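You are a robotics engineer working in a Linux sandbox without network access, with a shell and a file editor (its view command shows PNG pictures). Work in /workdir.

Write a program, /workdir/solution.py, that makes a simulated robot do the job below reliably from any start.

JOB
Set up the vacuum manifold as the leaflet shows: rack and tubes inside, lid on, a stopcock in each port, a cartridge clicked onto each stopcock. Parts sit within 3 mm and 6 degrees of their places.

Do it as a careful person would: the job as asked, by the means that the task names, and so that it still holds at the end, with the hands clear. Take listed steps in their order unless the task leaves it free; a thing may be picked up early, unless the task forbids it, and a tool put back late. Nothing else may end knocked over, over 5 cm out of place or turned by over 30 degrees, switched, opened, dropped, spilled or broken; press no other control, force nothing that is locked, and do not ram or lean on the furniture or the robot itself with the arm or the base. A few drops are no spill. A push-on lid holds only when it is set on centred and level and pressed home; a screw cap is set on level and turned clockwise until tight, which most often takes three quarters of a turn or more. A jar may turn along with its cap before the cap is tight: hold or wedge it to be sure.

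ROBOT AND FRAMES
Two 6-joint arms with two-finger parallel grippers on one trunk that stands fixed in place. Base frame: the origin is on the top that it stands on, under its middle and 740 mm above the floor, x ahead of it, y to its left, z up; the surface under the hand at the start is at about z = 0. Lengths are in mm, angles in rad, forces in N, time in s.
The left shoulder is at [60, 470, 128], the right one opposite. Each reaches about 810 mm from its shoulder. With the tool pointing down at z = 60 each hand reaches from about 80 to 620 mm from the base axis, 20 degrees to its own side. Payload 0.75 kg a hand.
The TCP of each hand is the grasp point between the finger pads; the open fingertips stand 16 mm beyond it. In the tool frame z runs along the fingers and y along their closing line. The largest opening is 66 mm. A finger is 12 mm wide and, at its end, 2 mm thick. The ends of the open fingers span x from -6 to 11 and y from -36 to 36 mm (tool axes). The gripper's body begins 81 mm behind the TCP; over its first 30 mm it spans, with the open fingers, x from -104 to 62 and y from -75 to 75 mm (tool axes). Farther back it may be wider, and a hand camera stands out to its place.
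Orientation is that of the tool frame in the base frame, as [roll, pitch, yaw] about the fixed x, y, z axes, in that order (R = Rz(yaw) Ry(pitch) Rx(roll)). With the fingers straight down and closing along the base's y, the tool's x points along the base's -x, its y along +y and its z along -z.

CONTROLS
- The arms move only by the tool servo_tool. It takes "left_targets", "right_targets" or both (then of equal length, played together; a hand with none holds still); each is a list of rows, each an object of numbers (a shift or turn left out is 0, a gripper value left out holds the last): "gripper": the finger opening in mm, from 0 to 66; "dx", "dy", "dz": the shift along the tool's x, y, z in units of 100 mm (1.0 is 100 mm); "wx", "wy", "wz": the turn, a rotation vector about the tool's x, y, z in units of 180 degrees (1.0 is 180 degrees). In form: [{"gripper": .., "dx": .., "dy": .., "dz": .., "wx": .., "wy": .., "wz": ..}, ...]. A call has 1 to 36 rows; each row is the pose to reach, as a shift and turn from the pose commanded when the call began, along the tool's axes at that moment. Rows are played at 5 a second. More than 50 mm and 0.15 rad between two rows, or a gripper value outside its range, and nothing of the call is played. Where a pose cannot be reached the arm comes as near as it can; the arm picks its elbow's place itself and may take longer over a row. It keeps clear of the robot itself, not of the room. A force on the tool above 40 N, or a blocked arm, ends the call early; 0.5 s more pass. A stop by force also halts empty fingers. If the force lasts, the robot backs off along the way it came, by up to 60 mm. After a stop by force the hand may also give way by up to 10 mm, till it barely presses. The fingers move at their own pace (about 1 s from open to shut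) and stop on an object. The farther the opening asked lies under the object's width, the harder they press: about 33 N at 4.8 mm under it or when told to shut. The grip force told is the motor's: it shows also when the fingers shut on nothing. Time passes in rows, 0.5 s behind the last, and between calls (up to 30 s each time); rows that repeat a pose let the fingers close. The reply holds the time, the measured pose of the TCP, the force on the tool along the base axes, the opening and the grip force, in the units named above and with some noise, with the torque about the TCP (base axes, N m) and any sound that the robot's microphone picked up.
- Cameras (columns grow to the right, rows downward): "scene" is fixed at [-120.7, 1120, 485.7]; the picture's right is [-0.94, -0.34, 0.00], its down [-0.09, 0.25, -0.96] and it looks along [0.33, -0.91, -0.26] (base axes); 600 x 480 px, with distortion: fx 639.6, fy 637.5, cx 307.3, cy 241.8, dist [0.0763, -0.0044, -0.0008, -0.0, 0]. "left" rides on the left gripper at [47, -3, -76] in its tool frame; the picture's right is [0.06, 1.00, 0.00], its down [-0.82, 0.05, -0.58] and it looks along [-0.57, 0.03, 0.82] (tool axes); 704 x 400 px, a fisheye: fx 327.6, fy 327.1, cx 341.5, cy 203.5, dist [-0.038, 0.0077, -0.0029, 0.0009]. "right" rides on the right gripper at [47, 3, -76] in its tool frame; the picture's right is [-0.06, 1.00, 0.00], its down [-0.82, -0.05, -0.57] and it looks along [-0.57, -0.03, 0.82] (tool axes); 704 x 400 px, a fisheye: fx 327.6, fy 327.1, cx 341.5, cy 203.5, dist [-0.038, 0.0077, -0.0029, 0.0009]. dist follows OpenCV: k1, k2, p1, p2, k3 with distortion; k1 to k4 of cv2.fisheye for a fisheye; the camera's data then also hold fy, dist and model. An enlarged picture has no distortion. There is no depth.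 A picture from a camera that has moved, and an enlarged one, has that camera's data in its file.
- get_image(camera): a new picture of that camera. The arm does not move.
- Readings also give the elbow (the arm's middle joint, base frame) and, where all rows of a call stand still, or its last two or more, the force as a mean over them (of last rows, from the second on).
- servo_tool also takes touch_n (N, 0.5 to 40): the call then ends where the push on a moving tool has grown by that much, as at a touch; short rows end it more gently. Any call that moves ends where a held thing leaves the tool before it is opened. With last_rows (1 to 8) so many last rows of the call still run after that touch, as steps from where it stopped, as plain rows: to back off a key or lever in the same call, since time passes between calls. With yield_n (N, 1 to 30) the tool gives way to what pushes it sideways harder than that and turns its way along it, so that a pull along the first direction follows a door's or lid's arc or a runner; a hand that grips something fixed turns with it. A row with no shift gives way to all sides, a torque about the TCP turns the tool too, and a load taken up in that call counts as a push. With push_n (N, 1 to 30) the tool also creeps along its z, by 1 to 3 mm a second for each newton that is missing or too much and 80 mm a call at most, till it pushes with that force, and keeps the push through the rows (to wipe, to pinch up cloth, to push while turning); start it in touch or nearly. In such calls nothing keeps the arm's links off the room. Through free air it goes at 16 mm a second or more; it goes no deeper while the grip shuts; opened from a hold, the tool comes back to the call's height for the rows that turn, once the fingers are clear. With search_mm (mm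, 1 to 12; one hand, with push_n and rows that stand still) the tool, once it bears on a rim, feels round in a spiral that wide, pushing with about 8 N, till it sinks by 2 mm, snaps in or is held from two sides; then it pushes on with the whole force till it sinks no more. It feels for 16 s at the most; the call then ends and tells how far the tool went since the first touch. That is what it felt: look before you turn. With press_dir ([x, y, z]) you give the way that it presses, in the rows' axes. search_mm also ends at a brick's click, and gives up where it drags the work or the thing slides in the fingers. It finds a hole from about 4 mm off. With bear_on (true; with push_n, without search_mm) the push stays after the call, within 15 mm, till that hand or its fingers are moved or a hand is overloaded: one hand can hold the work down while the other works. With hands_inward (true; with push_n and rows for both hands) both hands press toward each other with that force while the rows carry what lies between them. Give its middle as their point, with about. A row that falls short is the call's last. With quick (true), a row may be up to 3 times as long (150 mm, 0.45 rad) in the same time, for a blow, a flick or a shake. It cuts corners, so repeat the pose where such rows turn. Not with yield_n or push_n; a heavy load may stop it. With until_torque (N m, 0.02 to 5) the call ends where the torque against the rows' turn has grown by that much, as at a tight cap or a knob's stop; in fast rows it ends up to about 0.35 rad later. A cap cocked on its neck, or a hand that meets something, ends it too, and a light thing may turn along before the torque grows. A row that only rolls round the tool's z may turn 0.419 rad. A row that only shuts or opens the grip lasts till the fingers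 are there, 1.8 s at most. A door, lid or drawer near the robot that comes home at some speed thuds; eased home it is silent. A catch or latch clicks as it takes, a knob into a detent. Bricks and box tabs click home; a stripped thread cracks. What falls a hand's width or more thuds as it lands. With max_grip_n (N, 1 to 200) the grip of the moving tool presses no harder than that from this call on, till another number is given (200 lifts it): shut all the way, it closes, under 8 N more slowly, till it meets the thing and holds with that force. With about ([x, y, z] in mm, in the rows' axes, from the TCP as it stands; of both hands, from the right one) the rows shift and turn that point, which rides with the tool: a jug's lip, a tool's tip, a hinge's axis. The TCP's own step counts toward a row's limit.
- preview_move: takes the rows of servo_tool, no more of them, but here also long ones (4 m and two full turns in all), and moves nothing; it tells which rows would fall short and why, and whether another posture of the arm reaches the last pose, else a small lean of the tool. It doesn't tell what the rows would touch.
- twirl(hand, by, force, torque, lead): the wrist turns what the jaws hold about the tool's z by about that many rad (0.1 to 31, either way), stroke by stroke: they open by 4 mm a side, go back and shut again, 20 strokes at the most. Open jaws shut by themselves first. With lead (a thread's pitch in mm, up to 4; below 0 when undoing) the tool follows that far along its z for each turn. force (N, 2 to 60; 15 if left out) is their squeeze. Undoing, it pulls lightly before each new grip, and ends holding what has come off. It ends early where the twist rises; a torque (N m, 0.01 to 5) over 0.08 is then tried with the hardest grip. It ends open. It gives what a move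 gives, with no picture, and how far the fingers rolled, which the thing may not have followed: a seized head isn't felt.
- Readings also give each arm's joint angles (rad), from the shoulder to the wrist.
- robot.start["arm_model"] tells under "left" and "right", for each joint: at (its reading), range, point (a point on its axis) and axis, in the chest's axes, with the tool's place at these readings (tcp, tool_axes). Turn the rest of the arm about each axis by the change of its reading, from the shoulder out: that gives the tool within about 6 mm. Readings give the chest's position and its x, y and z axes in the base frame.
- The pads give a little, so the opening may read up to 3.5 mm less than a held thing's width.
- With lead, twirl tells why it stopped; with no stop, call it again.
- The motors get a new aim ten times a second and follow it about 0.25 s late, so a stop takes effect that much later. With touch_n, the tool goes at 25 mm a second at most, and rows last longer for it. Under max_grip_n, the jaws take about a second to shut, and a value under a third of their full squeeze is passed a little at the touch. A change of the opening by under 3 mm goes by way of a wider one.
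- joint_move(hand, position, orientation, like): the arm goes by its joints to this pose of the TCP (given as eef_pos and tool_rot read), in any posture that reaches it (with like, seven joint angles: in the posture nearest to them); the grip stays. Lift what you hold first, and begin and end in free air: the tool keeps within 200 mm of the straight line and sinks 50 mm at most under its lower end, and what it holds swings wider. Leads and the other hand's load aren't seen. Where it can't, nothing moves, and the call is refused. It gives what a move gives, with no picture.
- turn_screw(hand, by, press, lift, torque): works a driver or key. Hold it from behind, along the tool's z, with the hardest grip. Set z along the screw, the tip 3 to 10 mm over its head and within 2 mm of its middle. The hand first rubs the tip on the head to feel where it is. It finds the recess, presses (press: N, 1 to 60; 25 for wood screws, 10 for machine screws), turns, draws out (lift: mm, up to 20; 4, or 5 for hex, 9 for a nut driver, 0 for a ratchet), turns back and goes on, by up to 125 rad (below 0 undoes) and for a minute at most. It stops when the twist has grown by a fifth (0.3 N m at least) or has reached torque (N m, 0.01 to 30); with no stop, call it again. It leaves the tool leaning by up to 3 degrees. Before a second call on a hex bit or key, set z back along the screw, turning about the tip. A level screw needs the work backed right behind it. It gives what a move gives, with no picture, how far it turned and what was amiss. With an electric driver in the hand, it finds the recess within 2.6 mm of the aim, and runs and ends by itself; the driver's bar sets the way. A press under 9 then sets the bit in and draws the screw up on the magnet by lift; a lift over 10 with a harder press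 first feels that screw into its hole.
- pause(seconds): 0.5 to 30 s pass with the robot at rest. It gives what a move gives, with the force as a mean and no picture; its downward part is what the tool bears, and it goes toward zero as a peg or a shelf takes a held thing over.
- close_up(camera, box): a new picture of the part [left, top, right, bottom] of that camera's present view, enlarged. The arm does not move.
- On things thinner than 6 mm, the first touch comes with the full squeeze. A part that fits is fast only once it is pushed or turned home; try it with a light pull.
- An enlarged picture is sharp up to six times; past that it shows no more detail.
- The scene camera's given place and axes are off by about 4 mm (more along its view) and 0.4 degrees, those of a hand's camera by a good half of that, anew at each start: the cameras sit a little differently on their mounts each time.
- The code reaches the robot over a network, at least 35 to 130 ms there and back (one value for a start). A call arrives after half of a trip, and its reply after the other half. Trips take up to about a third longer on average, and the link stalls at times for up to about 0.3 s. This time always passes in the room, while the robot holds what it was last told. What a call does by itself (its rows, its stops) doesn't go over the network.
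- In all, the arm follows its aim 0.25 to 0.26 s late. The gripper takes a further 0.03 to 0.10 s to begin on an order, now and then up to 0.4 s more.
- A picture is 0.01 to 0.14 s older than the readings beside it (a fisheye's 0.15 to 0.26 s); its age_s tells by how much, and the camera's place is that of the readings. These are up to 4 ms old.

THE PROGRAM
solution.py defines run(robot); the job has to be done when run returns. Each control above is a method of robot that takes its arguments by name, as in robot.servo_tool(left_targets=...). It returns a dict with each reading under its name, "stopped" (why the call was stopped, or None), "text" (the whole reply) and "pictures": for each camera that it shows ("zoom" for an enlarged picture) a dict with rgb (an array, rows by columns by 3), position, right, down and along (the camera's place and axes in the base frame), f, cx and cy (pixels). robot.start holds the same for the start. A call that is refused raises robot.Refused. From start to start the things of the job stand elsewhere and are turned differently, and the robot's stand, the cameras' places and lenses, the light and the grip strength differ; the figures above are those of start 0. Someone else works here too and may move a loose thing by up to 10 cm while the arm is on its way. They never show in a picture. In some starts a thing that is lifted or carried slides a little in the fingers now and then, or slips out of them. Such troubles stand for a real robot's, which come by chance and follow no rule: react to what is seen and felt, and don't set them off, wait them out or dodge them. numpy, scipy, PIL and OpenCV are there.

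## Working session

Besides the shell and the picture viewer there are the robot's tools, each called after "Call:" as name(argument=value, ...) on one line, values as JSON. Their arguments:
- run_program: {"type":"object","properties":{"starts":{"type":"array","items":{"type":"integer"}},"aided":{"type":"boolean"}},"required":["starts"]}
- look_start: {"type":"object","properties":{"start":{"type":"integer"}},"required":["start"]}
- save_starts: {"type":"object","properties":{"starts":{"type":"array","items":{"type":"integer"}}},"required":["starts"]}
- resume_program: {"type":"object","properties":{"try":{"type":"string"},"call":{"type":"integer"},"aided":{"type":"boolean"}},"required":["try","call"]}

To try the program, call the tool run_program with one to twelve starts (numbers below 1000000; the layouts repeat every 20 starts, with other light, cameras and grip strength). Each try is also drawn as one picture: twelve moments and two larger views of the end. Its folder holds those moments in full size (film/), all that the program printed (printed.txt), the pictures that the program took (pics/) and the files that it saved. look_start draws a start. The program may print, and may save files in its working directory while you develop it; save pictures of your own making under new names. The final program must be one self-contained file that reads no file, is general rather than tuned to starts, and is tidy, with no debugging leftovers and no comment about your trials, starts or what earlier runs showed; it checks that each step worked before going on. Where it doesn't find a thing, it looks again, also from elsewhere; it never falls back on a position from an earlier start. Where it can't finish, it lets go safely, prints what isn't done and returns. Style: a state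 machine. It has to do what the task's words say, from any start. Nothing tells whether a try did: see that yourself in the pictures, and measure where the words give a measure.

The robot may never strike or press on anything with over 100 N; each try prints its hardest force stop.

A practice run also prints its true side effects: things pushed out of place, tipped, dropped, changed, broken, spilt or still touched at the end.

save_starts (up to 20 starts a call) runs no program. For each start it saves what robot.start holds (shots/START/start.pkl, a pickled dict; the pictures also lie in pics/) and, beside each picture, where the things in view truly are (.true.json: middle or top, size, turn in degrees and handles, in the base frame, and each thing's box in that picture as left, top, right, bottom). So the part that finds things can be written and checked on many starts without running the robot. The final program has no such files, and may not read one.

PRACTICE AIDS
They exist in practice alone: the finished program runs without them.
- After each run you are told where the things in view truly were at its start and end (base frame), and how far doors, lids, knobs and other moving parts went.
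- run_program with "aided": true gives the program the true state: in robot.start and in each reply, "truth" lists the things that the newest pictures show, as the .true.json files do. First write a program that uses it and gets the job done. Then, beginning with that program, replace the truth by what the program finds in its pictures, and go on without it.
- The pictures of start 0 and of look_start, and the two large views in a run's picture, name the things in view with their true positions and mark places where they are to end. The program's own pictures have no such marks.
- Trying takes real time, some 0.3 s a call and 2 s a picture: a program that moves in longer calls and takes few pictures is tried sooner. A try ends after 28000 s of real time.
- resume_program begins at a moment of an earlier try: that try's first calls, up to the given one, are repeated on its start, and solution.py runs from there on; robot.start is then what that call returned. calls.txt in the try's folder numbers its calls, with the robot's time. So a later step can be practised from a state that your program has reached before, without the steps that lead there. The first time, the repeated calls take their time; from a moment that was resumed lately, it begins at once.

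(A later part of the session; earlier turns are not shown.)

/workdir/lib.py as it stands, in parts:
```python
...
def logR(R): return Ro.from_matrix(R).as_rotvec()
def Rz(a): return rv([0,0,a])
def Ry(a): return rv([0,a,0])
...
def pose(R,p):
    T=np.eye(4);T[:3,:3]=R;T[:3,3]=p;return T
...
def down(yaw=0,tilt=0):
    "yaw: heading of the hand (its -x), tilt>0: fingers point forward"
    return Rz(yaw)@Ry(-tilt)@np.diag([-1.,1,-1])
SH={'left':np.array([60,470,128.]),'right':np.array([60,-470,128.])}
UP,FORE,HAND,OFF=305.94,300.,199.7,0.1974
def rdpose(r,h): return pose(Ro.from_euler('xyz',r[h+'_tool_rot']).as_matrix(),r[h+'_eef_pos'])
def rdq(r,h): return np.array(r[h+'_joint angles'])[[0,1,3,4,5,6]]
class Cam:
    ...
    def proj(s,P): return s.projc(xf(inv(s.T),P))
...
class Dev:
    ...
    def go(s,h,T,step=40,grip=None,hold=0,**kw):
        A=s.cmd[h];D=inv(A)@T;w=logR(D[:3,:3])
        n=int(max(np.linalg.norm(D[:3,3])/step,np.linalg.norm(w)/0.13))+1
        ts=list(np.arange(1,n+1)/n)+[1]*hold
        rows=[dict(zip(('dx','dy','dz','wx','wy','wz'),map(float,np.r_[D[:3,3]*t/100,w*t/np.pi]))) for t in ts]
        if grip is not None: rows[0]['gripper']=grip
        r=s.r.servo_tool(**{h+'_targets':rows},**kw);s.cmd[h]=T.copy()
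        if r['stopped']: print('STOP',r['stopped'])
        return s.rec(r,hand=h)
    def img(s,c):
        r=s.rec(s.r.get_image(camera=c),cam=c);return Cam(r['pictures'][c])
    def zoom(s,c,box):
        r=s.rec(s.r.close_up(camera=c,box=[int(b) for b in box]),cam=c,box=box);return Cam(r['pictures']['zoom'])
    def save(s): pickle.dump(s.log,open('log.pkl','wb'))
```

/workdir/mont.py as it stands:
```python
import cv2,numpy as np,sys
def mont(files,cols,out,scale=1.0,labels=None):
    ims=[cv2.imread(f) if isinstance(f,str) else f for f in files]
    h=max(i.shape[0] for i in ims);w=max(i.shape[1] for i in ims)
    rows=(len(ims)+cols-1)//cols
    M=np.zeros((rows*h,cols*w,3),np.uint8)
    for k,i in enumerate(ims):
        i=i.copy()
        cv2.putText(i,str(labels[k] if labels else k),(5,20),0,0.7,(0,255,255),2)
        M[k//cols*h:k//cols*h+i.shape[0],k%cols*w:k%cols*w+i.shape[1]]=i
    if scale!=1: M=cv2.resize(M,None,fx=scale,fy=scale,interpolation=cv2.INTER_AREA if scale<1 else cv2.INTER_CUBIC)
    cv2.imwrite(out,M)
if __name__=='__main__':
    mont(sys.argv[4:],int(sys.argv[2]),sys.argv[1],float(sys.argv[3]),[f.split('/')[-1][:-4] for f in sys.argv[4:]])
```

```bash
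cd /workdir; cut -c1-200 $(ls -d runs/* | tail -1)/printed.txt
```

```text
 t 2.0 cmd [ 300. -200.  200.] err [ 0.4 -2.2  4.4] [ 0.14 -0.27 -0.77] F [1.0, 1.1, 0.9] [ 0.84  0.    1.65 -0.    1.49  0.05]
p t 3.1 cmd [ 300. -200.  200.] err [ 0.6 -2.   3.6] [ 0.14 -0.27 -0.65] F [1.2, 0.2, 1.2] [ 0.84  0.    1.65 -0.    1.48  0.05]
p t 4.2 cmd [ 300. -200.  200.] err [ 0.5 -2.   3.4] [ 0.14 -0.27 -0.65] F [0.7, -0.1, 2.0] [ 0.84  0.    1.65 -0.    1.48  0.05]
p t 5.3 cmd [ 300. -200.  200.] err [ 0.4 -2.1  3.1] [ 0.06 -0.19 -0.65] F [-0.8, 0.8, 0.1] [ 0.84  0.    1.65 -0.    1.48  0.05]
(0, 1) t 6.2 cmd [ 301. -200.  200.] err [-0.7 -2.   1.8] [ 0.02 -0.15 -0.54] F [-0.6, -1.4, 0.1] [ 0.84  0.01  1.65 -0.    1.48  0.05]
(0, 1) t 7.0 cmd [ 302. -200.  200.] err [-1.3 -1.6  0.5] [-0.19  0.05 -0.37] F [-1.8, -0.9, -0.4] [ 0.84  0.01  1.65 -0.    1.48  0.04]
(0, 1) t 7.8 cmd [ 303. -200.  200.] err [-2.1 -1.2 -1.1] [-0.35  0.21 -0.25] F [-1.2, -1.4, -0.4] [ 0.84  0.01  1.65 -0.    1.48  0.04]
(0, 1) t 8.7 cmd [ 304. -200.  200.] err [-3.  -1.1 -1.1] [-0.35  0.21 -0.25] F [-1.7, -1.4, -0.9] [ 0.84  0.01  1.65 -0.    1.48  0.04]
(0, 1) t 9.5 cmd [ 305. -200.  200.] err [-3.7 -1.2 -1.5] [-0.35  0.21 -0.14] F [-1.7, -0.7, -0.3] [ 0.84  0.02  1.65 -0.    1.48  0.04]
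(0, 1) t 10.3 cmd [ 306. -200.  200.] err [-2.9 -1.5 -1.5] [-0.43  0.29 -0.14] F [-1.3, -2.6, -1.6] [ 0.84  0.02  1.65 -0.    1.48  0.04]
(0, -1) t 11.1 cmd [ 305. -200.  200.] err [-1.8 -1.5 -1.4] [-0.35  0.21 -0.14] F [-1.0, -0.8, -1.0] [ 0.84  0.02  1.65 -0.    1.48  0.04]
(0, -1) t 11.9 cmd [ 304. -200.  200.] err [-0.7 -1.4 -1.3] [-0.35  0.21 -0.14] F [-0.4, -0.7, -0.9] [ 0.83  0.02  1.65 -0.    1.48  0.04]
(0, -1) t 12.8 cmd [ 303. -200.  200.] err [ 0.3 -1.4 -1.3] [-0.35  0.21 -0.14] F [-0.2, -0.8, 0.3] [0.83 0.02 1.65 0.   1.48 0.04]
(0, -1) t 13.6 cmd [ 302. -200.  200.] err [ 1.3 -1.3 -1.2] [-0.35  0.21 -0.14] F [0.8, -0.5, -0.1] [0.84 0.02 1.65 0.   1.48 0.04]
(0, -1) t 14.4 cmd [ 301. -200.  200.] err [ 2.3 -1.3 -1.2] [-0.35  0.21 -0.14] F [1.2, 0.6, -0.1] [0.84 0.02 1.65 0.   1.48 0.04]
(0, -1) t 15.2 cmd [ 300. -200.  200.] err [ 2.4 -0.8 -1.4] [-0.35  0.21 -0.14] F [1.6, 1.0, 0.7] [0.84 0.02 1.65 0.   1.48 0.04]
(0, -1) t 16.0 cmd [ 299. -200.  200.] err [ 2.8 -0.1 -1.4] [-0.35  0.21 -0.14] F [2.1, 1.5, 0.8] [0.84 0.02 1.65 0.   1.48 0.04]
(0, -1) t 16.9 cmd [ 298. -200.  200.] err [ 2.5  0.1 -2.4] [-0.47  0.33 -0.14] F [3.1, 2.3, 1.6] [0.84 0.02 1.65 0.   1.48 0.04]
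(0, 5) t 17.7 cmd [ 303. -200.  200.] err [-2.4 -0.1 -2.4] [-0.47  0.33 -0.14] F [-0.6, -0.7, 0.5] [0.84 0.02 1.65 0.   1.48 0.04]
(0, 5) t 18.5 cmd [ 308. -200.  200.] err [-3.2 -1.2 -1.8] [-0.43  0.29 -0.14] F [-2.1, -2.2, -1.9] [0.83 0.02 1.64 0.   1.49 0.04]
(0, -5) t 19.3 cmd [ 303. -200.  200.] err [ 1.9 -1.1 -1.8] [-0.43  0.29 -0.14] F [1.2, 0.2, 1.0] [0.83 0.02 1.64 0.   1.49 0.04]
(0, -5) t 20.1 cmd [ 298. -200.  200.] err [ 3.1  1.  -2.6] [-0.47  0.33 -0.14] F [2.8, 2.7, 1.1] [0.84 0.02 1.65 0.   1.48 0.04]
(0, 20) t 20.9 cmd [ 318. -200.  200.] err [-2.7 -2.4 -0.9] [-0.39  0.34 -0.25] F [-1.4, -2.0, -2.3] [0.81 0.04 1.61 0.   1.49 0.01]
(0, -20) t 21.8 cmd [ 298. -200.  200.] err [ 3.6 -0.6 -4.3] [-0.56  0.41 -0.02] F [1.3, 1.8, 1.1] [0.84 0.02 1.65 0.   1.48 0.04]
(1, 1) t 22.6 cmd [ 298. -199.  200.] err [ 2.5 -1.  -4.2] [-0.56  0.41 -0.14] F [1.1, 0.8, 0.2] [0.84 0.02 1.66 0.   1.48 0.04]
(1, 1) t 23.4 cmd [ 298. -198.  200.] err [ 2.2 -2.1 -4.1] [-0.64  0.49 -0.14] F [1.2, -0.1, -0.3] [0.84 0.02 1.66 0.   1.48 0.04]
(1, 1) t 24.2 cmd [ 298. -197.  200.] err [ 1.3 -2.7 -4.2] [-0.72  0.57 -0.14] F [-0.3, -0.2, -1.8] [0.85 0.02 1.65 0.   1.48 0.05]
(1, 1) t 25.1 cmd [ 298. -196.  200.] err [ 0.1 -2.7 -4. ] [-0.72  0.57 -0.14] F [-1.3, -0.8, -1.0] [0.85 0.02 1.65 0.   1.48 0.05]
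(1, 1) t 25.9 cmd [ 298. -195.  200.] err [ 0.1 -3.5 -3.5] [-0.64  0.49 -0.14] F [-1.1, -1.4, -0.8] [0.85 0.02 1.65 0.   1.49 0.05]
(1, 1) t 26.7 cmd [ 298. -194.  200.] err [ 0.7 -3.7 -2.4] [-0.47  0.33 -0.14] F [-2.0, -1.5, -1.1] [0.85 0.02 1.65 0.   1.49 0.05]
(1, -1) t 27.5 cmd [ 298. -195.  200.] err [ 0.6 -2.4 -2.3] [-0.47  0.33 -0.25] F [-1.0, -0.9, -0.5] [0.85 0.02 1.65 0.   1.49 0.05]
(1, -1) t 28.3 cmd [ 298. -196.  200.] err [ 0.6 -1.4 -2.2] [-0.47  0.33 -0.14] F [0.1, -0.2, -1.0] [0.85 0.02 1.65 0.   1.49 0.05]
(1, -1) t 29.1 cmd [ 298. -197.  200.] err [ 0.7 -0.1 -2.2] [-0.43  0.29 -0.14] F [0.8, 1.4, 0.7] [0.85 0.02 1.65 0.   1.48 0.05]
(1, -1) t 29.9 cmd [ 298. -198.  200.] err [ 0.7  0.4 -3.1] [-0.43  0.29 -0.14] F [1.8, 2.2, 1.1] [0.85 0.02 1.65 0.   1.48 0.05]
(1, -1) t 30.8 cmd [ 298. -199.  200.] err [ 0.6  1.3 -3.2] [-0.47  0.33 -0.14] F [1.8, 1.5, 0.1] [0.85 0.02 1.65 0.   1.48 0.05]
(1, -1) t 31.6 cmd [ 298. -200.  200.] err [ 0.6  2.1 -3.2] [-0.47  0.33 -0.14] F [2.3, 2.9, 0.9] [0.85 0.02 1.65 0.   1.48 0.05]
(1, -1) t 32.4 cmd [ 298. -201.  200.] err [ 0.2  2.4 -3. ] [-0.47  0.33 -0.14] F [2.1, 2.9, 0.9] [0.85 0.02 1.66 0.   1.48 0.05]
(1, -1) t 33.2 cmd [ 298. -202.  200.] err [ 0.9  2.1 -3.1] [-0.47  0.33 -0.14] F [2.7, 1.7, 0.3] [0.85 0.02 1.66 0.   1.48 0.05]
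(1, 5) t 34.0 cmd [ 298. -197.  200.] err [ 0.  -3.7 -3. ] [-0.56  0.41 -0.14] F [-0.8, -0.5, -1.0] [0.85 0.01 1.66 0.   1.48 0.05]
(1, 5) t 34.9 cmd [ 298. -192.  200.] err [-0.5 -4.1 -1.4] [-0.43  0.29 -0.14] F [-1.5, -2.6, -0.8] [0.86 0.02 1.65 0.   1.48 0.06]
(1, -5) t 35.7 cmd [ 298. -197.  200.] err [-0.4  1.  -1.3] [-0.43  0.29 -0.14] F [0.6, 0.4, 0.6] [0.86 0.02 1.65 0.   1.48 0.06]
(1, -5) t 36.5 cmd [ 298. -202.  200.] err [-0.2  2.7 -3.5] [-0.56  0.41 -0.14] F [1.8, 3.1, 0.9] [0.85 0.02 1.66 0.   1.48 0.05]
(1, 20) t 37.3 cmd [ 298. -182.  200.] err [-0.6 -3.9 -2.4] [-0.43  0.29 -0.02] F [-1.4, -2.3, -1.6] [0.87 0.05 1.62 0.   1.49 0.07]
(1, -20) t 38.1 cmd [ 298. -202.  200.] err [ 0.6  1.6 -3.8] [-0.56  0.41 -0.25] F [1.7, 2.6, 1.4] [0.85 0.02 1.66 0.   1.48 0.05]
(2, 1) t 38.9 cmd [ 298. -202.  201.] err [ 0.2  0.9 -4.5] [-0.56  0.41 -0.25] F [2.4, 2.6, 0.6] [0.85 0.01 1.66 0.   1.48 0.05]
(2, 1) t 39.8 cmd [ 298. -202.  202.] err [-0.1  0.5 -5.4] [-0.64  0.49 -0.19] F [0.8, 2.7, 0.3] [0.85 0.01 1.66 0.   1.48 0.05]
(2, 1) t 40.6 cmd [ 298. -202.  203.] err [-1.  -0.4 -6.3] [-0.93  0.77 -0.25] F [-0.1, -0.1, -0.8] [0.85 0.01 1.66 0.   1.49 0.05]
(2, 1) t 41.4 cmd [ 298. -202.  204.] err [-1.  -0.5 -7.1] [-0.93  0.77 -0.25] F [-0.4, 0.2, -1.7] [0.85 0.01 1.66 0.   1.49 0.05]
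(2, 1) t 42.2 cmd [ 298. -202.  205.] err [-1.4 -1.1 -8. ] [-1.01  0.85 -0.25] F [-0.4, 0.2, -1.5] [0.85 0.01 1.66 0.   1.49 0.05]
(2, 1) t 43.0 cmd [ 298. -202.  206.] err [-1.5 -0.8 -7.2] [-1.01  0.85 -0.25] F [0.5, -1.7, -2.4] [0.85 0.01 1.66 0.   1.5  0.05]
(2, -1) t 43.8 cmd [ 298. -202.  205.] err [-1.4 -0.7 -5.8] [-1.01  0.85 -0.25] F [-1.2, 0.4, -1.1] [0.85 0.01 1.66 0.   1.5  0.05]
(2, -1) t 44.6 cmd [ 298. -202.  204.] err [-1.1 -0.4 -4.7] [-0.84  0.69 -0.25] F [-0.3, -0.5, -0.1] [0.85 0.01 1.66 0.   1.5  0.05]
(2, -1) t 45.5 cmd [ 298. -202.  203.] err [-0.1  0.4 -3.4] [-0.64  0.49 -0.25] F [0.7, 1.0, 0.1] [0.85 0.01 1.66 0.   1.49 0.05]
(2, -1) t 46.3 cmd [ 298. -202.  202.] err [ 0.3  0.8 -2.4] [-0.47  0.33 -0.25] F [0.3, 2.3, 0.4] [0.85 0.01 1.66 0.   1.49 0.05]
(2, -1) t 47.1 cmd [ 298. -202.  201.] err [ 0.4  1.1 -2.2] [-0.35  0.38 -0.25] F [1.3, 2.5, 0.7] [0.85 0.01 1.66 0.   1.49 0.05]
(2, -1) t 48.0 cmd [ 298. -202.  200.] err [ 0.6  1.2 -1.3] [-0.3   0.26 -0.25] F [1.8, 2.1, 0.5] [0.85 0.01 1.66 0.   1.48 0.05]
(2, -1) t 48.8 cmd [ 298. -202.  199.] err [ 0.8  1.4 -0.7] [-0.19  0.22 -0.25] F [1.0, 1.6, 0.7] [0.85 0.01 1.66 0.   1.48 0.05]
(2, -1) t 49.6 cmd [ 298. -202.  198.] err [1.  1.5 0.1] [-0.19  0.22 -0.25] F [0.7, 2.0, 0.4] [0.85 0.01 1.66 0.   1.48 0.05]
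(2, 5) t 50.4 cmd [ 298. -202.  203.] err [-0.5  0.  -5.1] [-0.64  0.49 -0.25] F [-0.2, 1.7, -0.4] [0.85 0.01 1.66 0.   1.49 0.05]
(2, 5) t 51.2 cmd [ 298. -202.  208.] err [-1.9 -1.4 -7.9] [-1.05  0.89 -0.25] F [-0.9, -0.4, -1.3] [0.84 0.01 1.65 0.   1.5  0.05]
(2, -5) t 52.0 cmd [ 298. -202.  203.] err [ 0.2  0.6 -2. ] [-0.39  0.42 -0.25] F [1.2, 1.8, 0.5] [0.84 0.01 1.65 0.   1.49 0.05]
(2, -5) t 52.9 cmd [ 298. -202.  198.] err [ 0.4  1.2 -0.8] [-0.26  0.3  -0.2 ] F [1.8, 2.3, -0.1] [0.84 0.01 1.66 0.   1.48 0.05]
(2, 20) t 53.7 cmd [ 298. -202.  218.] err [-1.  -0.8 -8.1] [-1.01  0.85 -0.19] F [0.4, 0.1, -1.9] [0.84 0.01 1.62 0.   1.54 0.05]
(2, -20) t 54.5 cmd [ 298. -202.  198.] err [1.2 1.4 0.7] [-0.1   0.06 -0.25] F [0.2, 1.1, 0.6] [0.84 0.01 1.66 0.   1.48 0.05]
real 65.99303555488586
 t 56.2 cmd [ 450. -100.  200.] err [-0.7 -1.1 -1.5] [-0.6   0.54 -0.25] F [-4.7, -3.8, -1.6] [ 0.76  0.81  0.4   0.    1.95 -0.04]
p t 57.8 cmd [ 450. -100.  200.] err [-0.4 -0.8 -1.1] [-0.51  0.46 -0.25] F [-3.9, -3.6, -1.8] [ 0.76  0.82  0.38  0.    1.96 -0.04]
 t 60.2 cmd [ 500. -400.  100.] err [ 1.4  1.9 -3.1] [0.2  0.57 0.2 ] F [2.9, -0.1, 1.1] [0.16 0.37 1.51 0.01 1.28 0.15]
p t 61.8 cmd [ 500. -400.  100.] err [ 1.3  2.  -3.3] [0.2  0.57 0.2 ] F [1.8, 0.0, 0.6] [0.16 0.37 1.51 0.01 1.28 0.15]
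 t 64.2 cmd [ 200. -300.  150.] err [5.  0.3 0.8] [-0.02 -0.24 -0.2 ] F [1.7, 2.2, 1.0] [ 0.87 -0.42  2.24 -0.    1.31 -0.13]
p t 65.8 cmd [ 200. -300.  150.] err [4.2 0.  0.7] [-0.11 -0.17 -0.2 ] F [2.5, 0.7, -0.9] [ 0.87 -0.42  2.24 -0.    1.31 -0.13]
 t 67.9 cmd [ 300. -100.  200.] err [-1.  -6.1 -3.8] [-1.15  0.32 -0.03] F [-1.6, -1.9, -0.6] [ 0.99 -0.16  2.06  0.01  0.47 -0.02]
p t 69.5 cmd [ 300. -100.  200.] err [-0.4 -4.7 -3.2] [-0.93  0.14 -0.19] F [-0.7, -2.8, -1.1] [ 0.99 -0.16  2.05  0.01  0.46 -0.02]
 t 71.7 cmd [ 300. -100.  200.] err [ 0.2 -4.5 -2.7] [-0.82 -0.18  0.05] F [-0.4, -3.7, 0.0] [ 1.31  0.11  1.75 -0.85  1.2   1.59]
p t 73.3 cmd [ 300. -100.  200.] err [ 0.4 -4.2 -2.8] [-0.86 -0.29 -0.17] F [-0.6, -2.4, -0.6] [ 1.31  0.11  1.74 -0.85  1.2   1.59]
real 5.091916561126709 [{'name': 'vacuum tank', 'centre': [190.0, -66.0, 61.0], 'size': [224.0, 112.0, 121.0], 'yaw': -174.0, 'tilt': 0, 'foot_top_z': [0.0, 121.0]}, {'name': 'collection rack', 'centr
```

```bash
cd /workdir; cat >> lib.py <<'E'
def fk(h,q,full=False):
    s=1 if h=='right' else -1
    A=Rz(s*q[0]);el=SH[h]+A@np.array([np.sin(q[1]+OFF),0,np.cos(q[1]+OFF)])*UP
    F=A@Ry(q[1]+q[2]);wr=el+F[:,2]*FORE
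    R=F@Rz(q[3])@Ry(q[4])@Rz(s*q[5])
    T=pose(R,wr+R[:,2]*HAND)
    return (T,el,wr) if full else T
LO=np.array([-3.05,-1.81,0.035,-3.05,-1.83,-3.05]);HI=np.array([3.05,1.22,3.1,3.05,2.199,3.05])
def ik(h,T):
    s=1 if h=='right' else -1
    w=T[:3,3]-T[:3,2]*HAND-SH[h];az=np.arctan2(w[1],w[0]);L=np.linalg.norm(w)
    c=(L*L-UP*UP-FORE*FORE)/(2*UP*FORE)
    if abs(c)>1: return None
    b=np.arccos(c);a=np.arctan2(np.hypot(w[0],w[1]),w[2])-np.arctan2(FORE*np.sin(b),UP+FORE*np.cos(b))
    q1=a-OFF;q2=b+OFF
    M=(Rz(az)@Ry(q1+q2)).T@T[:3,:3]
    q=np.array([s*az,q1,q2,np.arctan2(M[1,2],M[0,2]),np.arccos(np.clip(M[2,2],-1,1)),s*np.arctan2(M[2,1],-M[2,0])])
    return q if (q>=LO).all() and (q<=HI).all() else None
CAMP=np.array([47,0,-76.])
def view(target,dist,yaw,tilt,off=0.25):
    "tool pose whose camera sees target at dist, off rad above the picture's middle"
    R=down(yaw,tilt);a=0.61-off
    return pose(R,np.array(target)-R@(CAMP+dist*np.array([-np.sin(a),0,np.cos(a)])))
E
python3 -c "
from lib import *
L=pickle.load(open('runs/004_start2/log.pkl','rb'))
for d in L[-9:-3:2]+L[:1]:
  for h in SH:
    T=rdpose(d,h);q=rdq(d,h);print(h,fk(h,q)[:3,3]-T[:3,3],np.degrees(logR(fk(h,q)[:3,:3]@T[:3,:3].T)),(ik(h,T)-q)*1000)
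"
cat > solution.py <<'E'
import sys; sys.path.insert(0,'/workdir')
from lib import *
def run(robot):
    d=Dev(robot)
    t=time.time()
    try: go(d)
    finally: d.save(); print('real',time.time()-t,t)
def go(d):
    T={t['name']:t for t in d.r.start['truth']}
    lid=np.array(T['manifold lid']['centre'])
    d.go('left',pose(down(0),[330,400,280]))
    d.go('right',pose(down(0),[330,-330,280]))
    sc=d.img('scene')
    u=sc.proj(lid);s=130*sc.f[0]/np.linalg.norm(lid-sc.T[:3,3])
    d.zoom('scene',[u[0]-s,u[1]-s,u[0]+s,u[1]+s])
    rng=np.random.default_rng(0);n=0
    while n<22:
        h='right'
        P=view(lid+rng.uniform(-20,20,3)*[1,2,0],rng.uniform(200,340),rng.uniform(-1.2,1.8),rng.uniform(-0.4,0.7),0.3)
        q=ik(h,P)
        if q is None or P[2,3]<130 or q[4]<0.3 or q[4]>2.1 or P[0,3]<130 or P[1,3]>-220 or np.linalg.norm(P[:2,3]-SH[h][:2])<190: continue
        n+=1
        d.go(h,P,hold=2);d.img(h)
E
```

```text
left [ 0.03 -0.88  0.48] [-0.21  0.02 -0.11] [-0.69 -0.86  2.43  3.77 -1.98  0.14]
right [0.11 0.45 0.07] [0.02 0.01 0.12] [-0.58 -1.3   1.24 -0.42  0.2   1.7 ]
left [ 0.13 -0.88  0.48] [-0.21  0.02 -0.11] [-0.69 -1.18  2.7   3.77 -1.93  0.14]
right [-0.28  0.65 -0.19] [-0.1  -0.01  0.05] [-2.09 -1.89  1.99  3.54 -1.52 -3.2 ]
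left [ 0.13 -0.88  0.48] [-0.21  0.02 -0.11] [-0.69 -1.18  2.7   3.77 -1.93  0.14]
right [0.05 0.55 0.28] [ 0.  -0.   0.1] [-0.11 -0.65  1.79 -0.21  0.5   2.02]
left [ 0.53 -0.88  0.29] [-0.21  0.08 -0.23] [-0.7  -2.85  3.45  3.76 -2.01  2.14]
right [ 0.42  0.27 -0.26] [-0.06  0.04  0.09] [ 0.29 -2.51  2.16  0.13 -0.97  1.86]
```

Call:
run_program(starts=[2,13,10,1,22,33], aided=true)

```text
start 2: the program ran to its end; ended at 62 s after 48 calls; force stops 0; side effects: none; picture: runs/005_start2/film.png
truly, at the start (base frame, mm): vacuum tank middle [190.0, -66.0, 61.0], turned -174.0 degrees; collection rack middle [250.0, 270.0, 52.0], turned -90.0 degrees; collection tube middle [365.0, 332.0, 49.0], turned -90.0 degrees; collection tube middle [365.0, 270.0, 49.0], turned -90.0 degrees; collection tube middle [365.0, 208.0, 49.0], turned -90.0 degrees; collection tube middle [450.0, 332.0, 49.0], turned -90.0 degrees; collection tube middle [450.0, 270.0, 49.0], turned -90.0 degrees; collection tube middle [450.0, 208.0, 49.0], turned -90.0 degrees; manifold lid middle [245.0, -280.0, 24.0], turned -90.0 degrees; stopcock middle [482.0, -42.0, 19.0], turned 29.0 degrees; stopcock middle [420.0, -30.0, 19.0], turned 145.0 degrees; stopcock middle [138.0, -303.0, 5.0], turned -85.0 degrees; stopcock middle [131.0, -284.0, 19.0], turned 72.0 degrees; stopcock middle [332.0, -249.0, 23.0], turned -17.0 degrees; stopcock middle [447.0, -467.0, 19.0], turned 56.0 degrees; extraction cartridge middle [416.0, 39.0, 9.0], turned -5.0 degrees
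truly, at the end (base frame, mm): vacuum tank middle [190.0, -66.0, 61.0], turned -174.0 degrees; collection rack middle [250.0, 270.0, 52.0], turned -90.0 degrees; collection tube middle [365.0, 332.0, 49.0], turned -90.0 degrees; collection tube middle [365.0, 270.0, 49.0], turned -90.0 degrees; collection tube middle [365.0, 208.0, 49.0], turned -90.0 degrees; collection tube middle [450.0, 332.0, 49.0], turned -90.0 degrees; collection tube middle [450.0, 270.0, 49.0], turned -90.0 degrees; collection tube middle [450.0, 208.0, 49.0], turned -90.0 degrees; manifold lid middle [245.0, -280.0, 24.0], turned -90.0 degrees; stopcock middle [482.0, -42.0, 19.0], turned 29.0 degrees; stopcock middle [420.0, -30.0, 19.0], turned 145.0 degrees; stopcock middle [138.0, -303.0, 5.0], turned -85.0 degrees; stopcock middle [131.0, -284.0, 19.0], turned 72.0 degrees; stopcock middle [332.0, -249.0, 23.0], turned -17.0 degrees; stopcock middle [447.0, -467.0, 19.0], turned 56.0 degrees; extraction cartridge middle [416.0, 39.0, 9.0], turned -5.0 degrees
STOP stopped in row 6 (right hand): the arm was blocked (upper arm on something outside); the commanded pose is now the measured one
STOP stopped in row 3 (right hand): the arm was blocked (upper arm on something outside); the commanded pose is now the measured one
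real 112.27154755592346 1797894526.130925

start 13: the program ran to its end; ended at 62 s after 48 calls; force stops 0; side effects: none; picture: runs/005_start13/film.png
truly, at the start (base frame, mm): vacuum tank middle [322.0, 14.0, 61.0], turned -94.0 degrees; collection rack middle [250.0, 270.0, 52.0], turned -90.0 degrees; collection tube middle [365.0, 332.0, 49.0], turned -90.0 degrees; collection tube middle [365.0, 270.0, 49.0], turned -90.0 degrees; collection tube middle [365.0, 208.0, 49.0], turned -90.0 degrees; collection tube middle [450.0, 332.0, 49.0], turned -90.0 degrees; collection tube middle [450.0, 270.0, 49.0], turned -90.0 degrees; collection tube middle [450.0, 208.0, 49.0], turned -90.0 degrees; manifold lid middle [245.0, -280.0, 24.0], turned -90.0 degrees; stopcock middle [249.0, -142.0, 19.0], turned 177.0 degrees; stopcock middle [314.0, -199.0, 23.0], turned -32.0 degrees; stopcock middle [205.0, -18.0, 19.0], turned -165.0 degrees; stopcock middle [330.0, -235.0, 23.0], turned -167.0 degrees; stopcock middle [431.0, -46.0, 19.0], turned 41.0 degrees; stopcock middle [663.0, -280.0, 19.0], turned 76.0 degrees; extraction cartridge middle [537.0, -303.0, 9.0], turned 2.0 degrees
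truly, at the end (base frame, mm): vacuum tank middle [322.0, 14.0, 61.0], turned -94.0 degrees; collection rack middle [250.0, 270.0, 52.0], turned -90.0 degrees; collection tube middle [365.0, 332.0, 49.0], turned -90.0 degrees; collection tube middle [365.0, 270.0, 49.0], turned -90.0 degrees; collection tube middle [365.0, 208.0, 49.0], turned -90.0 degrees; collection tube middle [450.0, 332.0, 49.0], turned -90.0 degrees; collection tube middle [450.0, 270.0, 49.0], turned -90.0 degrees; collection tube middle [450.0, 208.0, 49.0], turned -90.0 degrees; manifold lid middle [245.0, -280.0, 24.0], turned -90.0 degrees; stopcock middle [249.0, -142.0, 19.0], turned 177.0 degrees; stopcock middle [314.0, -199.0, 23.0], turned -32.0 degrees; stopcock middle [205.0, -18.0, 19.0], turned -165.0 degrees; stopcock middle [330.0, -235.0, 23.0], turned -167.0 degrees; stopcock middle [431.0, -46.0, 19.0], turned 41.0 degrees; stopcock middle [663.0, -280.0, 19.0], turned 76.0 degrees; extraction cartridge middle [537.0, -303.0, 9.0], turned 2.0 degrees
STOP stopped in row 6 (right hand): the arm was blocked (upper arm on something outside); the commanded pose is now the measured one
STOP stopped in row 3 (right hand): the arm was blocked (upper arm on something outside); the commanded pose is now the measured one
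real 110.29797196388245 1797894501.9445446

start 10: the program ran to its end; ended at 61 s after 48 calls; force stops 0; side effects: none; picture: runs/005_start10/film.png
truly, at the start (base frame, mm): vacuum tank middle [335.0, -5.0, 61.0], turned -90.0 degrees; collection rack middle [191.0, 291.0, 52.0], turned -99.0 degrees; collection tube middle [314.0, 333.0, 49.0], turned -99.0 degrees; collection tube middle [304.0, 272.0, 49.0], turned -99.0 degrees; collection tube middle [294.0, 211.0, 49.0], turned -99.0 degrees; collection tube middle [398.0, 320.0, 49.0], turned -99.0 degrees; collection tube middle [388.0, 259.0, 49.0], turned -99.0 degrees; collection tube middle [378.0, 197.0, 49.0], turned -99.0 degrees; manifold lid middle [245.0, -280.0, 24.0], turned -90.0 degrees; stopcock middle [490.0, -343.0, 23.0], turned -118.0 degrees; stopcock middle [248.0, 44.0, 19.0], turned 92.0 degrees; stopcock middle [97.0, -59.0, 19.0], turned -159.0 degrees; stopcock middle [319.0, -482.0, 19.0], turned 83.0 degrees; stopcock middle [563.0, -253.0, 19.0], turned 58.0 degrees; stopcock middle [476.0, -272.0, 23.0], turned 107.0 degrees; extraction cartridge middle [406.0, -140.0, 8.0], turned -90.0 degrees
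truly, at the end (base frame, mm): vacuum tank middle [335.0, -5.0, 61.0], turned -90.0 degrees; collection rack middle [191.0, 291.0, 52.0], turned -99.0 degrees; collection tube middle [314.0, 333.0, 49.0], turned -99.0 degrees; collection tube middle [304.0, 272.0, 49.0], turned -99.0 degrees; collection tube middle [294.0, 211.0, 49.0], turned -99.0 degrees; collection tube middle [398.0, 320.0, 49.0], turned -99.0 degrees; collection tube middle [388.0, 259.0, 49.0], turned -99.0 degrees; collection tube middle [378.0, 197.0, 49.0], turned -99.0 degrees; manifold lid middle [245.0, -280.0, 24.0], turned -90.0 degrees; stopcock middle [490.0, -343.0, 23.0], turned -118.0 degrees; stopcock middle [248.0, 44.0, 19.0], turned 92.0 degrees; stopcock middle [97.0, -59.0, 19.0], turned -159.0 degrees; stopcock middle [319.0, -482.0, 19.0], turned 83.0 degrees; stopcock middle [563.0, -253.0, 19.0], turned 58.0 degrees; stopcock middle [476.0, -272.0, 23.0], turned 107.0 degrees; extraction cartridge middle [406.0, -140.0, 8.0], turned -90.0 degrees
STOP stopped in row 6 (right hand): the arm was blocked (upper arm on something outside); the commanded pose is now the measured one
STOP stopped in row 3 (right hand): the arm was blocked (upper arm on something outside); the commanded pose is now the measured one
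real 111.25294947624207 1797894526.164928

start 1: the program ran to its end; ended at 62 s after 48 calls; force stops 0; side effects: none; picture: runs/005_start1/film.png
truly, at the start (base frame, mm): vacuum tank middle [334.0, -5.0, 61.0], turned -87.0 degrees; collection rack middle [155.0, 2.0, 48.0], turned -78.0 degrees; collection tube middle [363.0, 332.0, 49.0], turned -89.0 degrees; collection tube middle [364.0, 270.0, 49.0], turned -89.0 degrees; collection tube middle [365.0, 208.0, 49.0], turned -89.0 degrees; collection tube middle [448.0, 333.0, 49.0], turned -89.0 degrees; collection tube middle [449.0, 271.0, 49.0], turned -89.0 degrees; collection tube middle [450.0, 209.0, 49.0], turned -89.0 degrees; manifold lid middle [245.0, -280.0, 24.0], turned -90.0 degrees; stopcock middle [451.0, 46.0, 19.0], turned -142.0 degrees; stopcock middle [76.0, -149.0, 19.0], turned 59.0 degrees; stopcock middle [447.0, -127.0, 19.0], turned 83.0 degrees; stopcock middle [241.0, -36.0, 19.0], turned 27.0 degrees; stopcock middle [321.0, -284.0, 23.0], turned 68.0 degrees; stopcock middle [485.0, -334.0, 23.0], turned -62.0 degrees; extraction cartridge middle [446.0, 109.0, 9.0], turned -85.0 degrees
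truly, at the end (base frame, mm): vacuum tank middle [334.0, -5.0, 61.0], turned -87.0 degrees; collection rack middle [155.0, 2.0, 48.0], turned -78.0 degrees; collection tube middle [363.0, 332.0, 49.0], turned -89.0 degrees; collection tube middle [364.0, 270.0, 49.0], turned -89.0 degrees; collection tube middle [365.0, 208.0, 49.0], turned -89.0 degrees; collection tube middle [448.0, 333.0, 49.0], turned -89.0 degrees; collection tube middle [449.0, 271.0, 49.0], turned -89.0 degrees; collection tube middle [450.0, 209.0, 49.0], turned -89.0 degrees; manifold lid middle [245.0, -280.0, 24.0], turned -90.0 degrees; stopcock middle [451.0, 46.0, 19.0], turned -142.0 degrees; stopcock middle [76.0, -149.0, 19.0], turned 59.0 degrees; stopcock middle [447.0, -127.0, 19.0], turned 83.0 degrees; stopcock middle [241.0, -36.0, 19.0], turned 27.0 degrees; stopcock middle [321.0, -284.0, 23.0], turned 68.0 degrees; stopcock middle [485.0, -334.0, 23.0], turned -62.0 degrees; extraction cartridge middle [446.0, 109.0, 9.0], turned -85.0 degrees
STOP stopped in row 6 (right hand): the arm was blocked (upper arm on something outside); the commanded pose is now the measured one
STOP stopped in row 3 (right hand): the arm was blocked (upper arm on something outside); the commanded pose is now the measured one
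real 107.83976078033447 1797894501.7297673

start 22: the program ran to its end; ended at 59 s after 48 calls; force stops 0; side effects: none; picture: runs/005_start22/film.png
truly, at the start (base frame, mm): vacuum tank middle [190.0, -66.0, 61.0], turned -174.0 degrees; collection rack middle [250.0, 270.0, 52.0], turned -90.0 degrees; collection tube middle [365.0, 332.0, 49.0], turned -90.0 degrees; collection tube middle [365.0, 270.0, 49.0], turned -90.0 degrees; collection tube middle [365.0, 208.0, 49.0], turned -90.0 degrees; collection tube middle [450.0, 332.0, 49.0], turned -90.0 degrees; collection tube middle [450.0, 270.0, 49.0], turned -90.0 degrees; collection tube middle [450.0, 208.0, 49.0], turned -90.0 degrees; manifold lid middle [245.0, -280.0, 24.0], turned -90.0 degrees; stopcock middle [482.0, -42.0, 19.0], turned 29.0 degrees; stopcock middle [420.0, -30.0, 19.0], turned 145.0 degrees; stopcock middle [138.0, -303.0, 5.0], turned -85.0 degrees; stopcock middle [131.0, -284.0, 19.0], turned 72.0 degrees; stopcock middle [332.0, -249.0, 23.0], turned -17.0 degrees; stopcock middle [447.0, -467.0, 19.0], turned 56.0 degrees; extraction cartridge middle [416.0, 39.0, 9.0], turned -5.0 degrees
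truly, at the end (base frame, mm): vacuum tank middle [190.0, -66.0, 61.0], turned -174.0 degrees; collection rack middle [250.0, 270.0, 52.0], turned -90.0 degrees; collection tube middle [365.0, 332.0, 49.0], turned -90.0 degrees; collection tube middle [365.0, 270.0, 49.0], turned -90.0 degrees; collection tube middle [365.0, 208.0, 49.0], turned -90.0 degrees; collection tube middle [450.0, 332.0, 49.0], turned -90.0 degrees; collection tube middle [450.0, 270.0, 49.0], turned -90.0 degrees; manifold lid middle [245.0, -280.0, 24.0], turned -90.0 degrees; stopcock middle [482.0, -42.0, 19.0], turned 29.0 degrees; stopcock middle [420.0, -30.0, 19.0], turned 145.0 degrees; stopcock middle [138.0, -303.0, 5.0], turned -85.0 degrees; stopcock middle [131.0, -284.0, 19.0], turned 72.0 degrees; stopcock middle [332.0, -249.0, 23.0], turned -17.0 degrees; stopcock middle [447.0, -467.0, 19.0], turned 56.0 degrees; extraction cartridge middle [416.0, 39.0, 9.0], turned -5.0 degrees; extraction cartridge middle [302.0, 54.0, 9.0], turned 30.0 degrees
STOP stopped in row 6 (right hand): the arm was blocked (upper arm on something outside); the commanded pose is now the measured one
STOP stopped in row 3 (right hand): the arm was blocked (upper arm on something outside); the commanded pose is now the measured one
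real 100.33337354660034 1797894501.0342603

start 33: the program ran to its end; ended at 63 s after 48 calls; force stops 0; side effects: none; picture: runs/005_start33/film.png
truly, at the start (base frame, mm): vacuum tank middle [322.0, 14.0, 61.0], turned -94.0 degrees; collection rack middle [250.0, 270.0, 52.0], turned -90.0 degrees; collection tube middle [365.0, 332.0, 49.0], turned -90.0 degrees; collection tube middle [365.0, 270.0, 49.0], turned -90.0 degrees; collection tube middle [365.0, 208.0, 49.0], turned -90.0 degrees; collection tube middle [450.0, 332.0, 49.0], turned -90.0 degrees; collection tube middle [450.0, 270.0, 49.0], turned -90.0 degrees; collection tube middle [450.0, 208.0, 49.0], turned -90.0 degrees; manifold lid middle [245.0, -280.0, 24.0], turned -90.0 degrees; stopcock middle [249.0, -142.0, 19.0], turned 177.0 degrees; stopcock middle [314.0, -199.0, 23.0], turned -32.0 degrees; stopcock middle [205.0, -18.0, 19.0], turned -165.0 degrees; stopcock middle [330.0, -235.0, 23.0], turned -166.0 degrees; stopcock middle [431.0, -46.0, 19.0], turned 41.0 degrees; stopcock middle [663.0, -280.0, 19.0], turned 76.0 degrees; extraction cartridge middle [537.0, -303.0, 9.0], turned 2.0 degrees
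truly, at the end (base frame, mm): vacuum tank middle [322.0, 14.0, 61.0], turned -94.0 degrees; collection rack middle [250.0, 270.0, 52.0], turned -90.0 degrees; collection tube middle [365.0, 332.0, 49.0], turned -90.0 degrees; collection tube middle [365.0, 270.0, 49.0], turned -90.0 degrees; collection tube middle [365.0, 208.0, 49.0], turned -90.0 degrees; collection tube middle [450.0, 332.0, 49.0], turned -90.0 degrees; collection tube middle [450.0, 270.0, 49.0], turned -90.0 degrees; manifold lid middle [245.0, -280.0, 24.0], turned -90.0 degrees; stopcock middle [249.0, -142.0, 19.0], turned 177.0 degrees; stopcock middle [314.0, -199.0, 23.0], turned -32.0 degrees; stopcock middle [205.0, -18.0, 19.0], turned -165.0 degrees; stopcock middle [330.0, -235.0, 23.0], turned -166.0 degrees; stopcock middle [431.0, -46.0, 19.0], turned 41.0 degrees; extraction cartridge middle [537.0, -303.0, 9.0], turned 2.0 degrees; extraction cartridge middle [162.0, -190.0, 8.0], turned 0.0 degrees; extraction cartridge middle [423.0, -291.0, 13.0], turned -4.0 degrees
STOP stopped in row 6 (right hand): the arm was blocked (upper arm on something outside); the commanded pose is now the measured one
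STOP stopped in row 3 (right hand): the arm was blocked (upper arm on something outside); the commanded pose is now the measured one
real 113.21685528755188 1797894501.0418575
```

```bash
cd /workdir; for r in $(ls -d runs/* | tail -6); do echo $r; cut -c1-200 $r/printed.txt; done
```

```text
runs/005_start1
STOP stopped in row 6 (right hand): the arm was blocked (upper arm on something outside); the commanded pose is now the measured one
STOP stopped in row 3 (right hand): the arm was blocked (upper arm on something outside); the commanded pose is now the measured one
real 107.83976078033447 1797894501.7297673
runs/005_start10
STOP stopped in row 6 (right hand): the arm was blocked (upper arm on something outside); the commanded pose is now the measured one
STOP stopped in row 3 (right hand): the arm was blocked (upper arm on something outside); the commanded pose is now the measured one
real 111.25294947624207 1797894526.164928
runs/005_start13
STOP stopped in row 6 (right hand): the arm was blocked (upper arm on something outside); the commanded pose is now the measured one
STOP stopped in row 3 (right hand): the arm was blocked (upper arm on something outside); the commanded pose is now the measured one
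real 110.29797196388245 1797894501.9445446
runs/005_start2
STOP stopped in row 6 (right hand): the arm was blocked (upper arm on something outside); the commanded pose is now the measured one
STOP stopped in row 3 (right hand): the arm was blocked (upper arm on something outside); the commanded pose is now the measured one
real 112.27154755592346 1797894526.130925
runs/005_start22
STOP stopped in row 6 (right hand): the arm was blocked (upper arm on something outside); the commanded pose is now the measured one
STOP stopped in row 3 (right hand): the arm was blocked (upper arm on something outside); the commanded pose is now the measured one
real 100.33337354660034 1797894501.0342603
runs/005_start33
STOP stopped in row 6 (right hand): the arm was blocked (upper arm on something outside); the commanded pose is now the measured one
STOP stopped in row 3 (right hand): the arm was blocked (upper arm on something outside); the commanded pose is now the measured one
real 113.21685528755188 1797894501.0418575
```

```bash
cd /workdir; python3 -c "
from lib import *
L=pickle.load(open('runs/005_start2/log.pkl','rb'))
for i,d in enumerate(L):
  if d.get('hand')=='right': print(i,d['right_eef_pos'],d['cmd']['right'][:3,3],rdq(d,'right'),d['right_elbow'],bool(d['stopped']))
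"; python3 mont.py v/a.png 4 0.7 runs/005_start2/pics/0[01]*_right.png
```

```text
1 [327.0, -326.9, 282.5] [ 330. -330.  280.] [ 0.49 -0.17  1.58  0.    1.74  0.49] [65.6, -465.4, 435.0] False
4 [263.4, -222.8, 264.5] [ 262.83 -221.14  265.4 ] [ 0.95  0.12  1.35 -0.13  2.05 -0.32] [114.3, -390.6, 417.0] False
6 [251.7, -363.1, 155.9] [ 250.66 -364.43  155.08] [ 0.35 -0.52  2.31  0.18  1.25 -1.08] [-29.3, -500.9, 417.6] False
8 [209.6, -337.2, 143.6] [ 196.66 -328.7   142.79] [ 0.66 -0.71  2.48  0.07  1.09 -0.25] [-57.7, -562.2, 393.2] True
10 [232.3, -307.6, 237.1] [ 222.42 -300.78  236.93] [ 0.75 -0.35  1.9   0.01  1.67  0.29] [24.4, -502.4, 427.4] False
12 [235.4, -264.5, 191.4] [ 225.44 -259.58  187.34] [ 0.86 -0.24  1.96  0.01  1.49  0.27] [51.7, -480.2, 432.6] False
14 [156.1, -248.8, 232.9] [ 148.37 -235.68  233.07] [ 1.38 -0.34  1.94 -0.27  1.65  1.8 ] [51.8, -514.4, 432.3] False
16 [234.7, -233.3, 171.2] [ 231.93 -228.32  170.2 ] [ 1.04  0.01  1.79 -0.15  1.66 -0.47] [94.5, -413.9, 428.7] False
18 [278.5, -320.8, 247.4] [ 263.72 -322.05  247.94] [ 0.41 -0.16  1.73  0.25  1.83  0.87] [70.7, -464.3, 433.7] False
20 [155.4, -285.4, 195.4] [ 145.37 -274.07  192.  ] [ 1.41 -0.5   2.19 -0.33  1.5   1.66] [44.4, -563.0, 422.8] False
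22 [159.8, -289.9, 190.7] [ 293.03 -419.81  175.46] [ 1.4  -0.54  2.23 -0.34  1.46  1.54] [42.7, -569.0, 414.9] True
24 [360.3, -264.3, 207.6] [ 215.04 -246.08  252.85] [0.45 0.14 1.5  0.28 1.71 2.09] [152.3, -427.5, 415.2] False
26 [327.7, -291.0, 103.3] [ 243.88 -236.9   139.39] [0.31 0.22 1.85 0.46 1.53 1.12] [176.6, -434.6, 406.3] False
28 [308.7, -303.3, 111.0] [ 261.09 -256.08  146.16] [0.34 0.2  1.85 0.38 1.62 0.83] [171.5, -430.5, 407.4] False
30 [317.0, -267.3, 179.8] [ 227.52 -280.5   216.81] [0.53 0.   1.76 0.22 1.54 2.81] [112.1, -441.7, 425.6] False
32 [261.5, -234.9, 156.6] [ 211.71 -332.42  168.09] [0.82 0.07 1.76 0.07 1.62 2.09] [112.6, -409.5, 422.7] False
34 [242.3, -249.4, 168.7] [ 232.91 -349.92  177.46] [ 0.9  -0.1   1.9  -0.03  1.52  1.5 ] [76.8, -448.7, 434.1] False
36 [305.0, -299.3, 193.1] [ 265.11 -282.87  221.46] [0.4  0.07 1.7  0.33 1.81 0.93] [131.5, -439.8, 422.8] False
38 [269.2, -264.1, 128.8] [ 237.39 -308.39  144.87] [0.66 0.03 1.91 0.17 1.49 2.52] [115.0, -425.7, 425.7] False
40 [331.1, -294.5, 237.8] [ 253.93 -277.51  277.41] [ 0.41 -0.04  1.62  0.26  1.7   2.57] [105.5, -454.9, 429.7] False
42 [198.6, -261.8, 231.1] [ 261.15 -404.57  222.33] [ 1.08 -0.33  1.91 -0.12  1.61  1.36] [38.7, -503.2, 431.5] False
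44 [294.6, -292.7, 207.7] [ 260.66 -298.53  232.2 ] [ 0.41 -0.02  1.74  0.36  1.76  1.35] [109.1, -448.6, 429.8] False
46 [301.0, -302.4, 140.6] [ 266.91 -269.85  165.14] [0.39 0.02 1.92 0.33 1.52 1.38] [118.3, -444.5, 425.1] False
```

View /workdir/v/a.png

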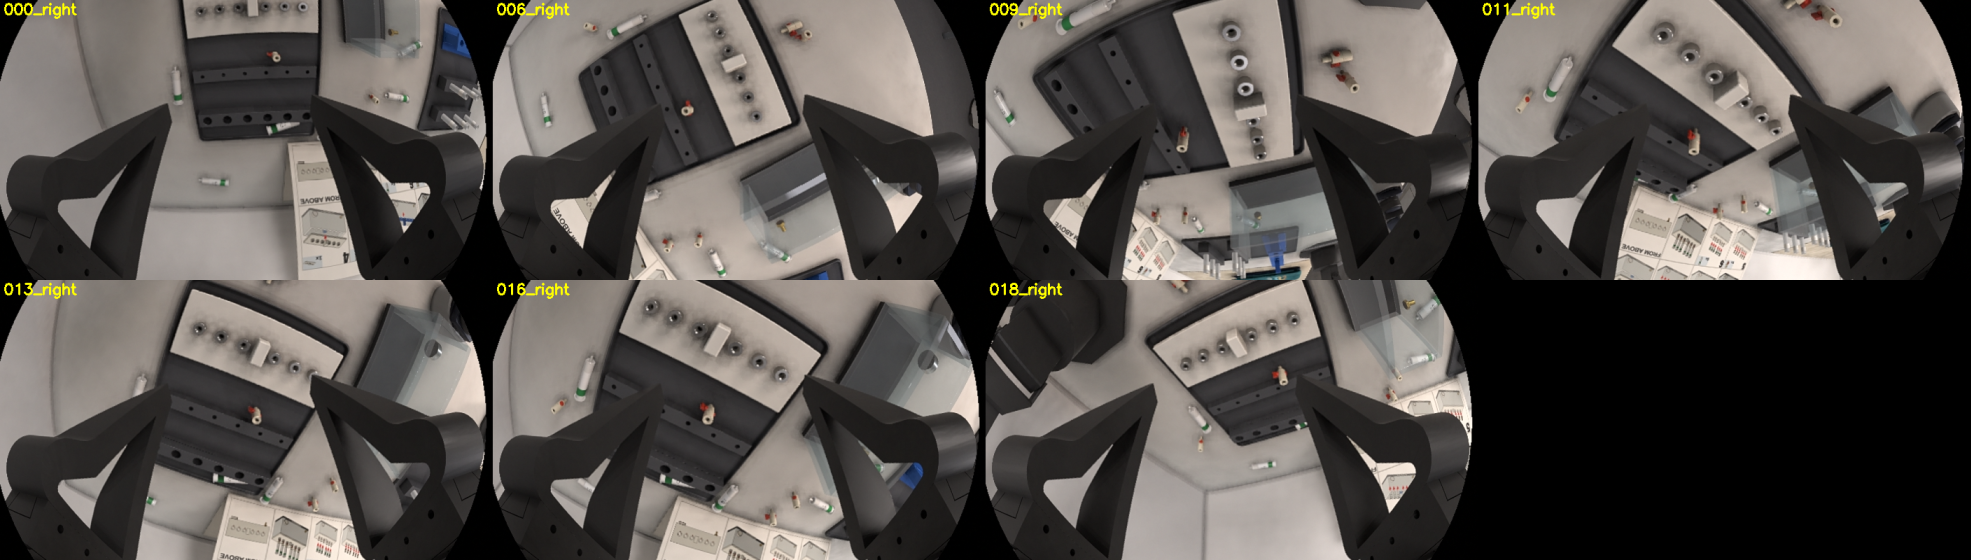

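```bash
cd /workdir; python3 - <<'E'
s=open('lib.py').read()
s=s.replace("        if r['stopped']: print('STOP',r['stopped'])\n","        if r['stopped']:\n            print('STOP',r['stopped']);s.cmd[h]=rdpose(r,h)\n")
s+='''
def zoomat(d,c,P,half,cam=None):
    cam=cam or Cam(d.r.start['pictures'][c])
    if c!='scene' and cam is None: raise ValueError
    u=cam.proj(P);s=max(half*cam.f[0]/np.linalg.norm(P-cam.T[:3,3]),30)
    H,W=cam.rgb.shape[:2]
    return d.zoom(c,[max(u[0]-s,0),max(u[1]-s,0),min(u[0]+s,W),min(u[1]+s,H)])
'''
open('lib.py','w').write(s)
E
cat > solution.py <<'E'
import sys; sys.path.insert(0,'/workdir')
from lib import *
def run(robot):
    d=Dev(robot)
    t=time.time()
    try: go(d)
    finally: d.save(); print('real',time.time()-t,t)
def look(d,h,P,dist,yaw,tilt,half,off=0.25):
    T=view(P,dist,yaw,tilt,off);print(T[:3,3],ik(h,T))
    d.go(h,T,hold=2);c=d.img(h);zoomat(d,h,np.array(P,float),half,c)
def go(d):
    # start 13
    d.go('left',pose(down(0),[330,300,250]))
    d.go('right',pose(down(0),[330,-330,250]))
    look(d,'left',[250,270,50],260,-0.3,0,130)
    look(d,'left',[250,270,50],260,-1.57,0.5,130,0)
    d.go('left',pose(down(-1.0),[300,350,220]))
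    look(d,'left',[410,270,50],250,-0.2,0.6,110,0)
    look(d,'left',[365,270,50],180,0,0.0,110,0.3)
    look(d,'left',[322,14,60],330,-1.0,0.3,150,0.1)
    look(d,'left',[322,14,60],260,-1.57,0.0,150,0.3)
    look(d,'right',[245,-280,20],200,1.57,0.7,100,0)
    d.go('right',pose(down(0.5),[330,-330,200]))
    look(d,'right',[314,-199,23],150,0.8,0.6,30,0)
    d.go('right',pose(down(0.5),[330,-330,200]))
    look(d,'right',[537,-303,9],130,0,0.0,50,0.4)
    # the right hand seen by the left
    d.go('left',pose(down(-1.57,0.9),[300,100,300]))
    for yaw,g in ((0,66),(0,20),(1.57,20),(1.57,66),(0.78,12)):
        d.go('right',pose(down(yaw),[300,-150,250]),grip=g,hold=4)
        c=d.img('left');zoomat(d,'left',np.array([300,-150,310.]),140,c);zoomat(d,'left',np.array([300,-150,260.]),60,c);d.img('right')
E
```

```text
(no output)
```

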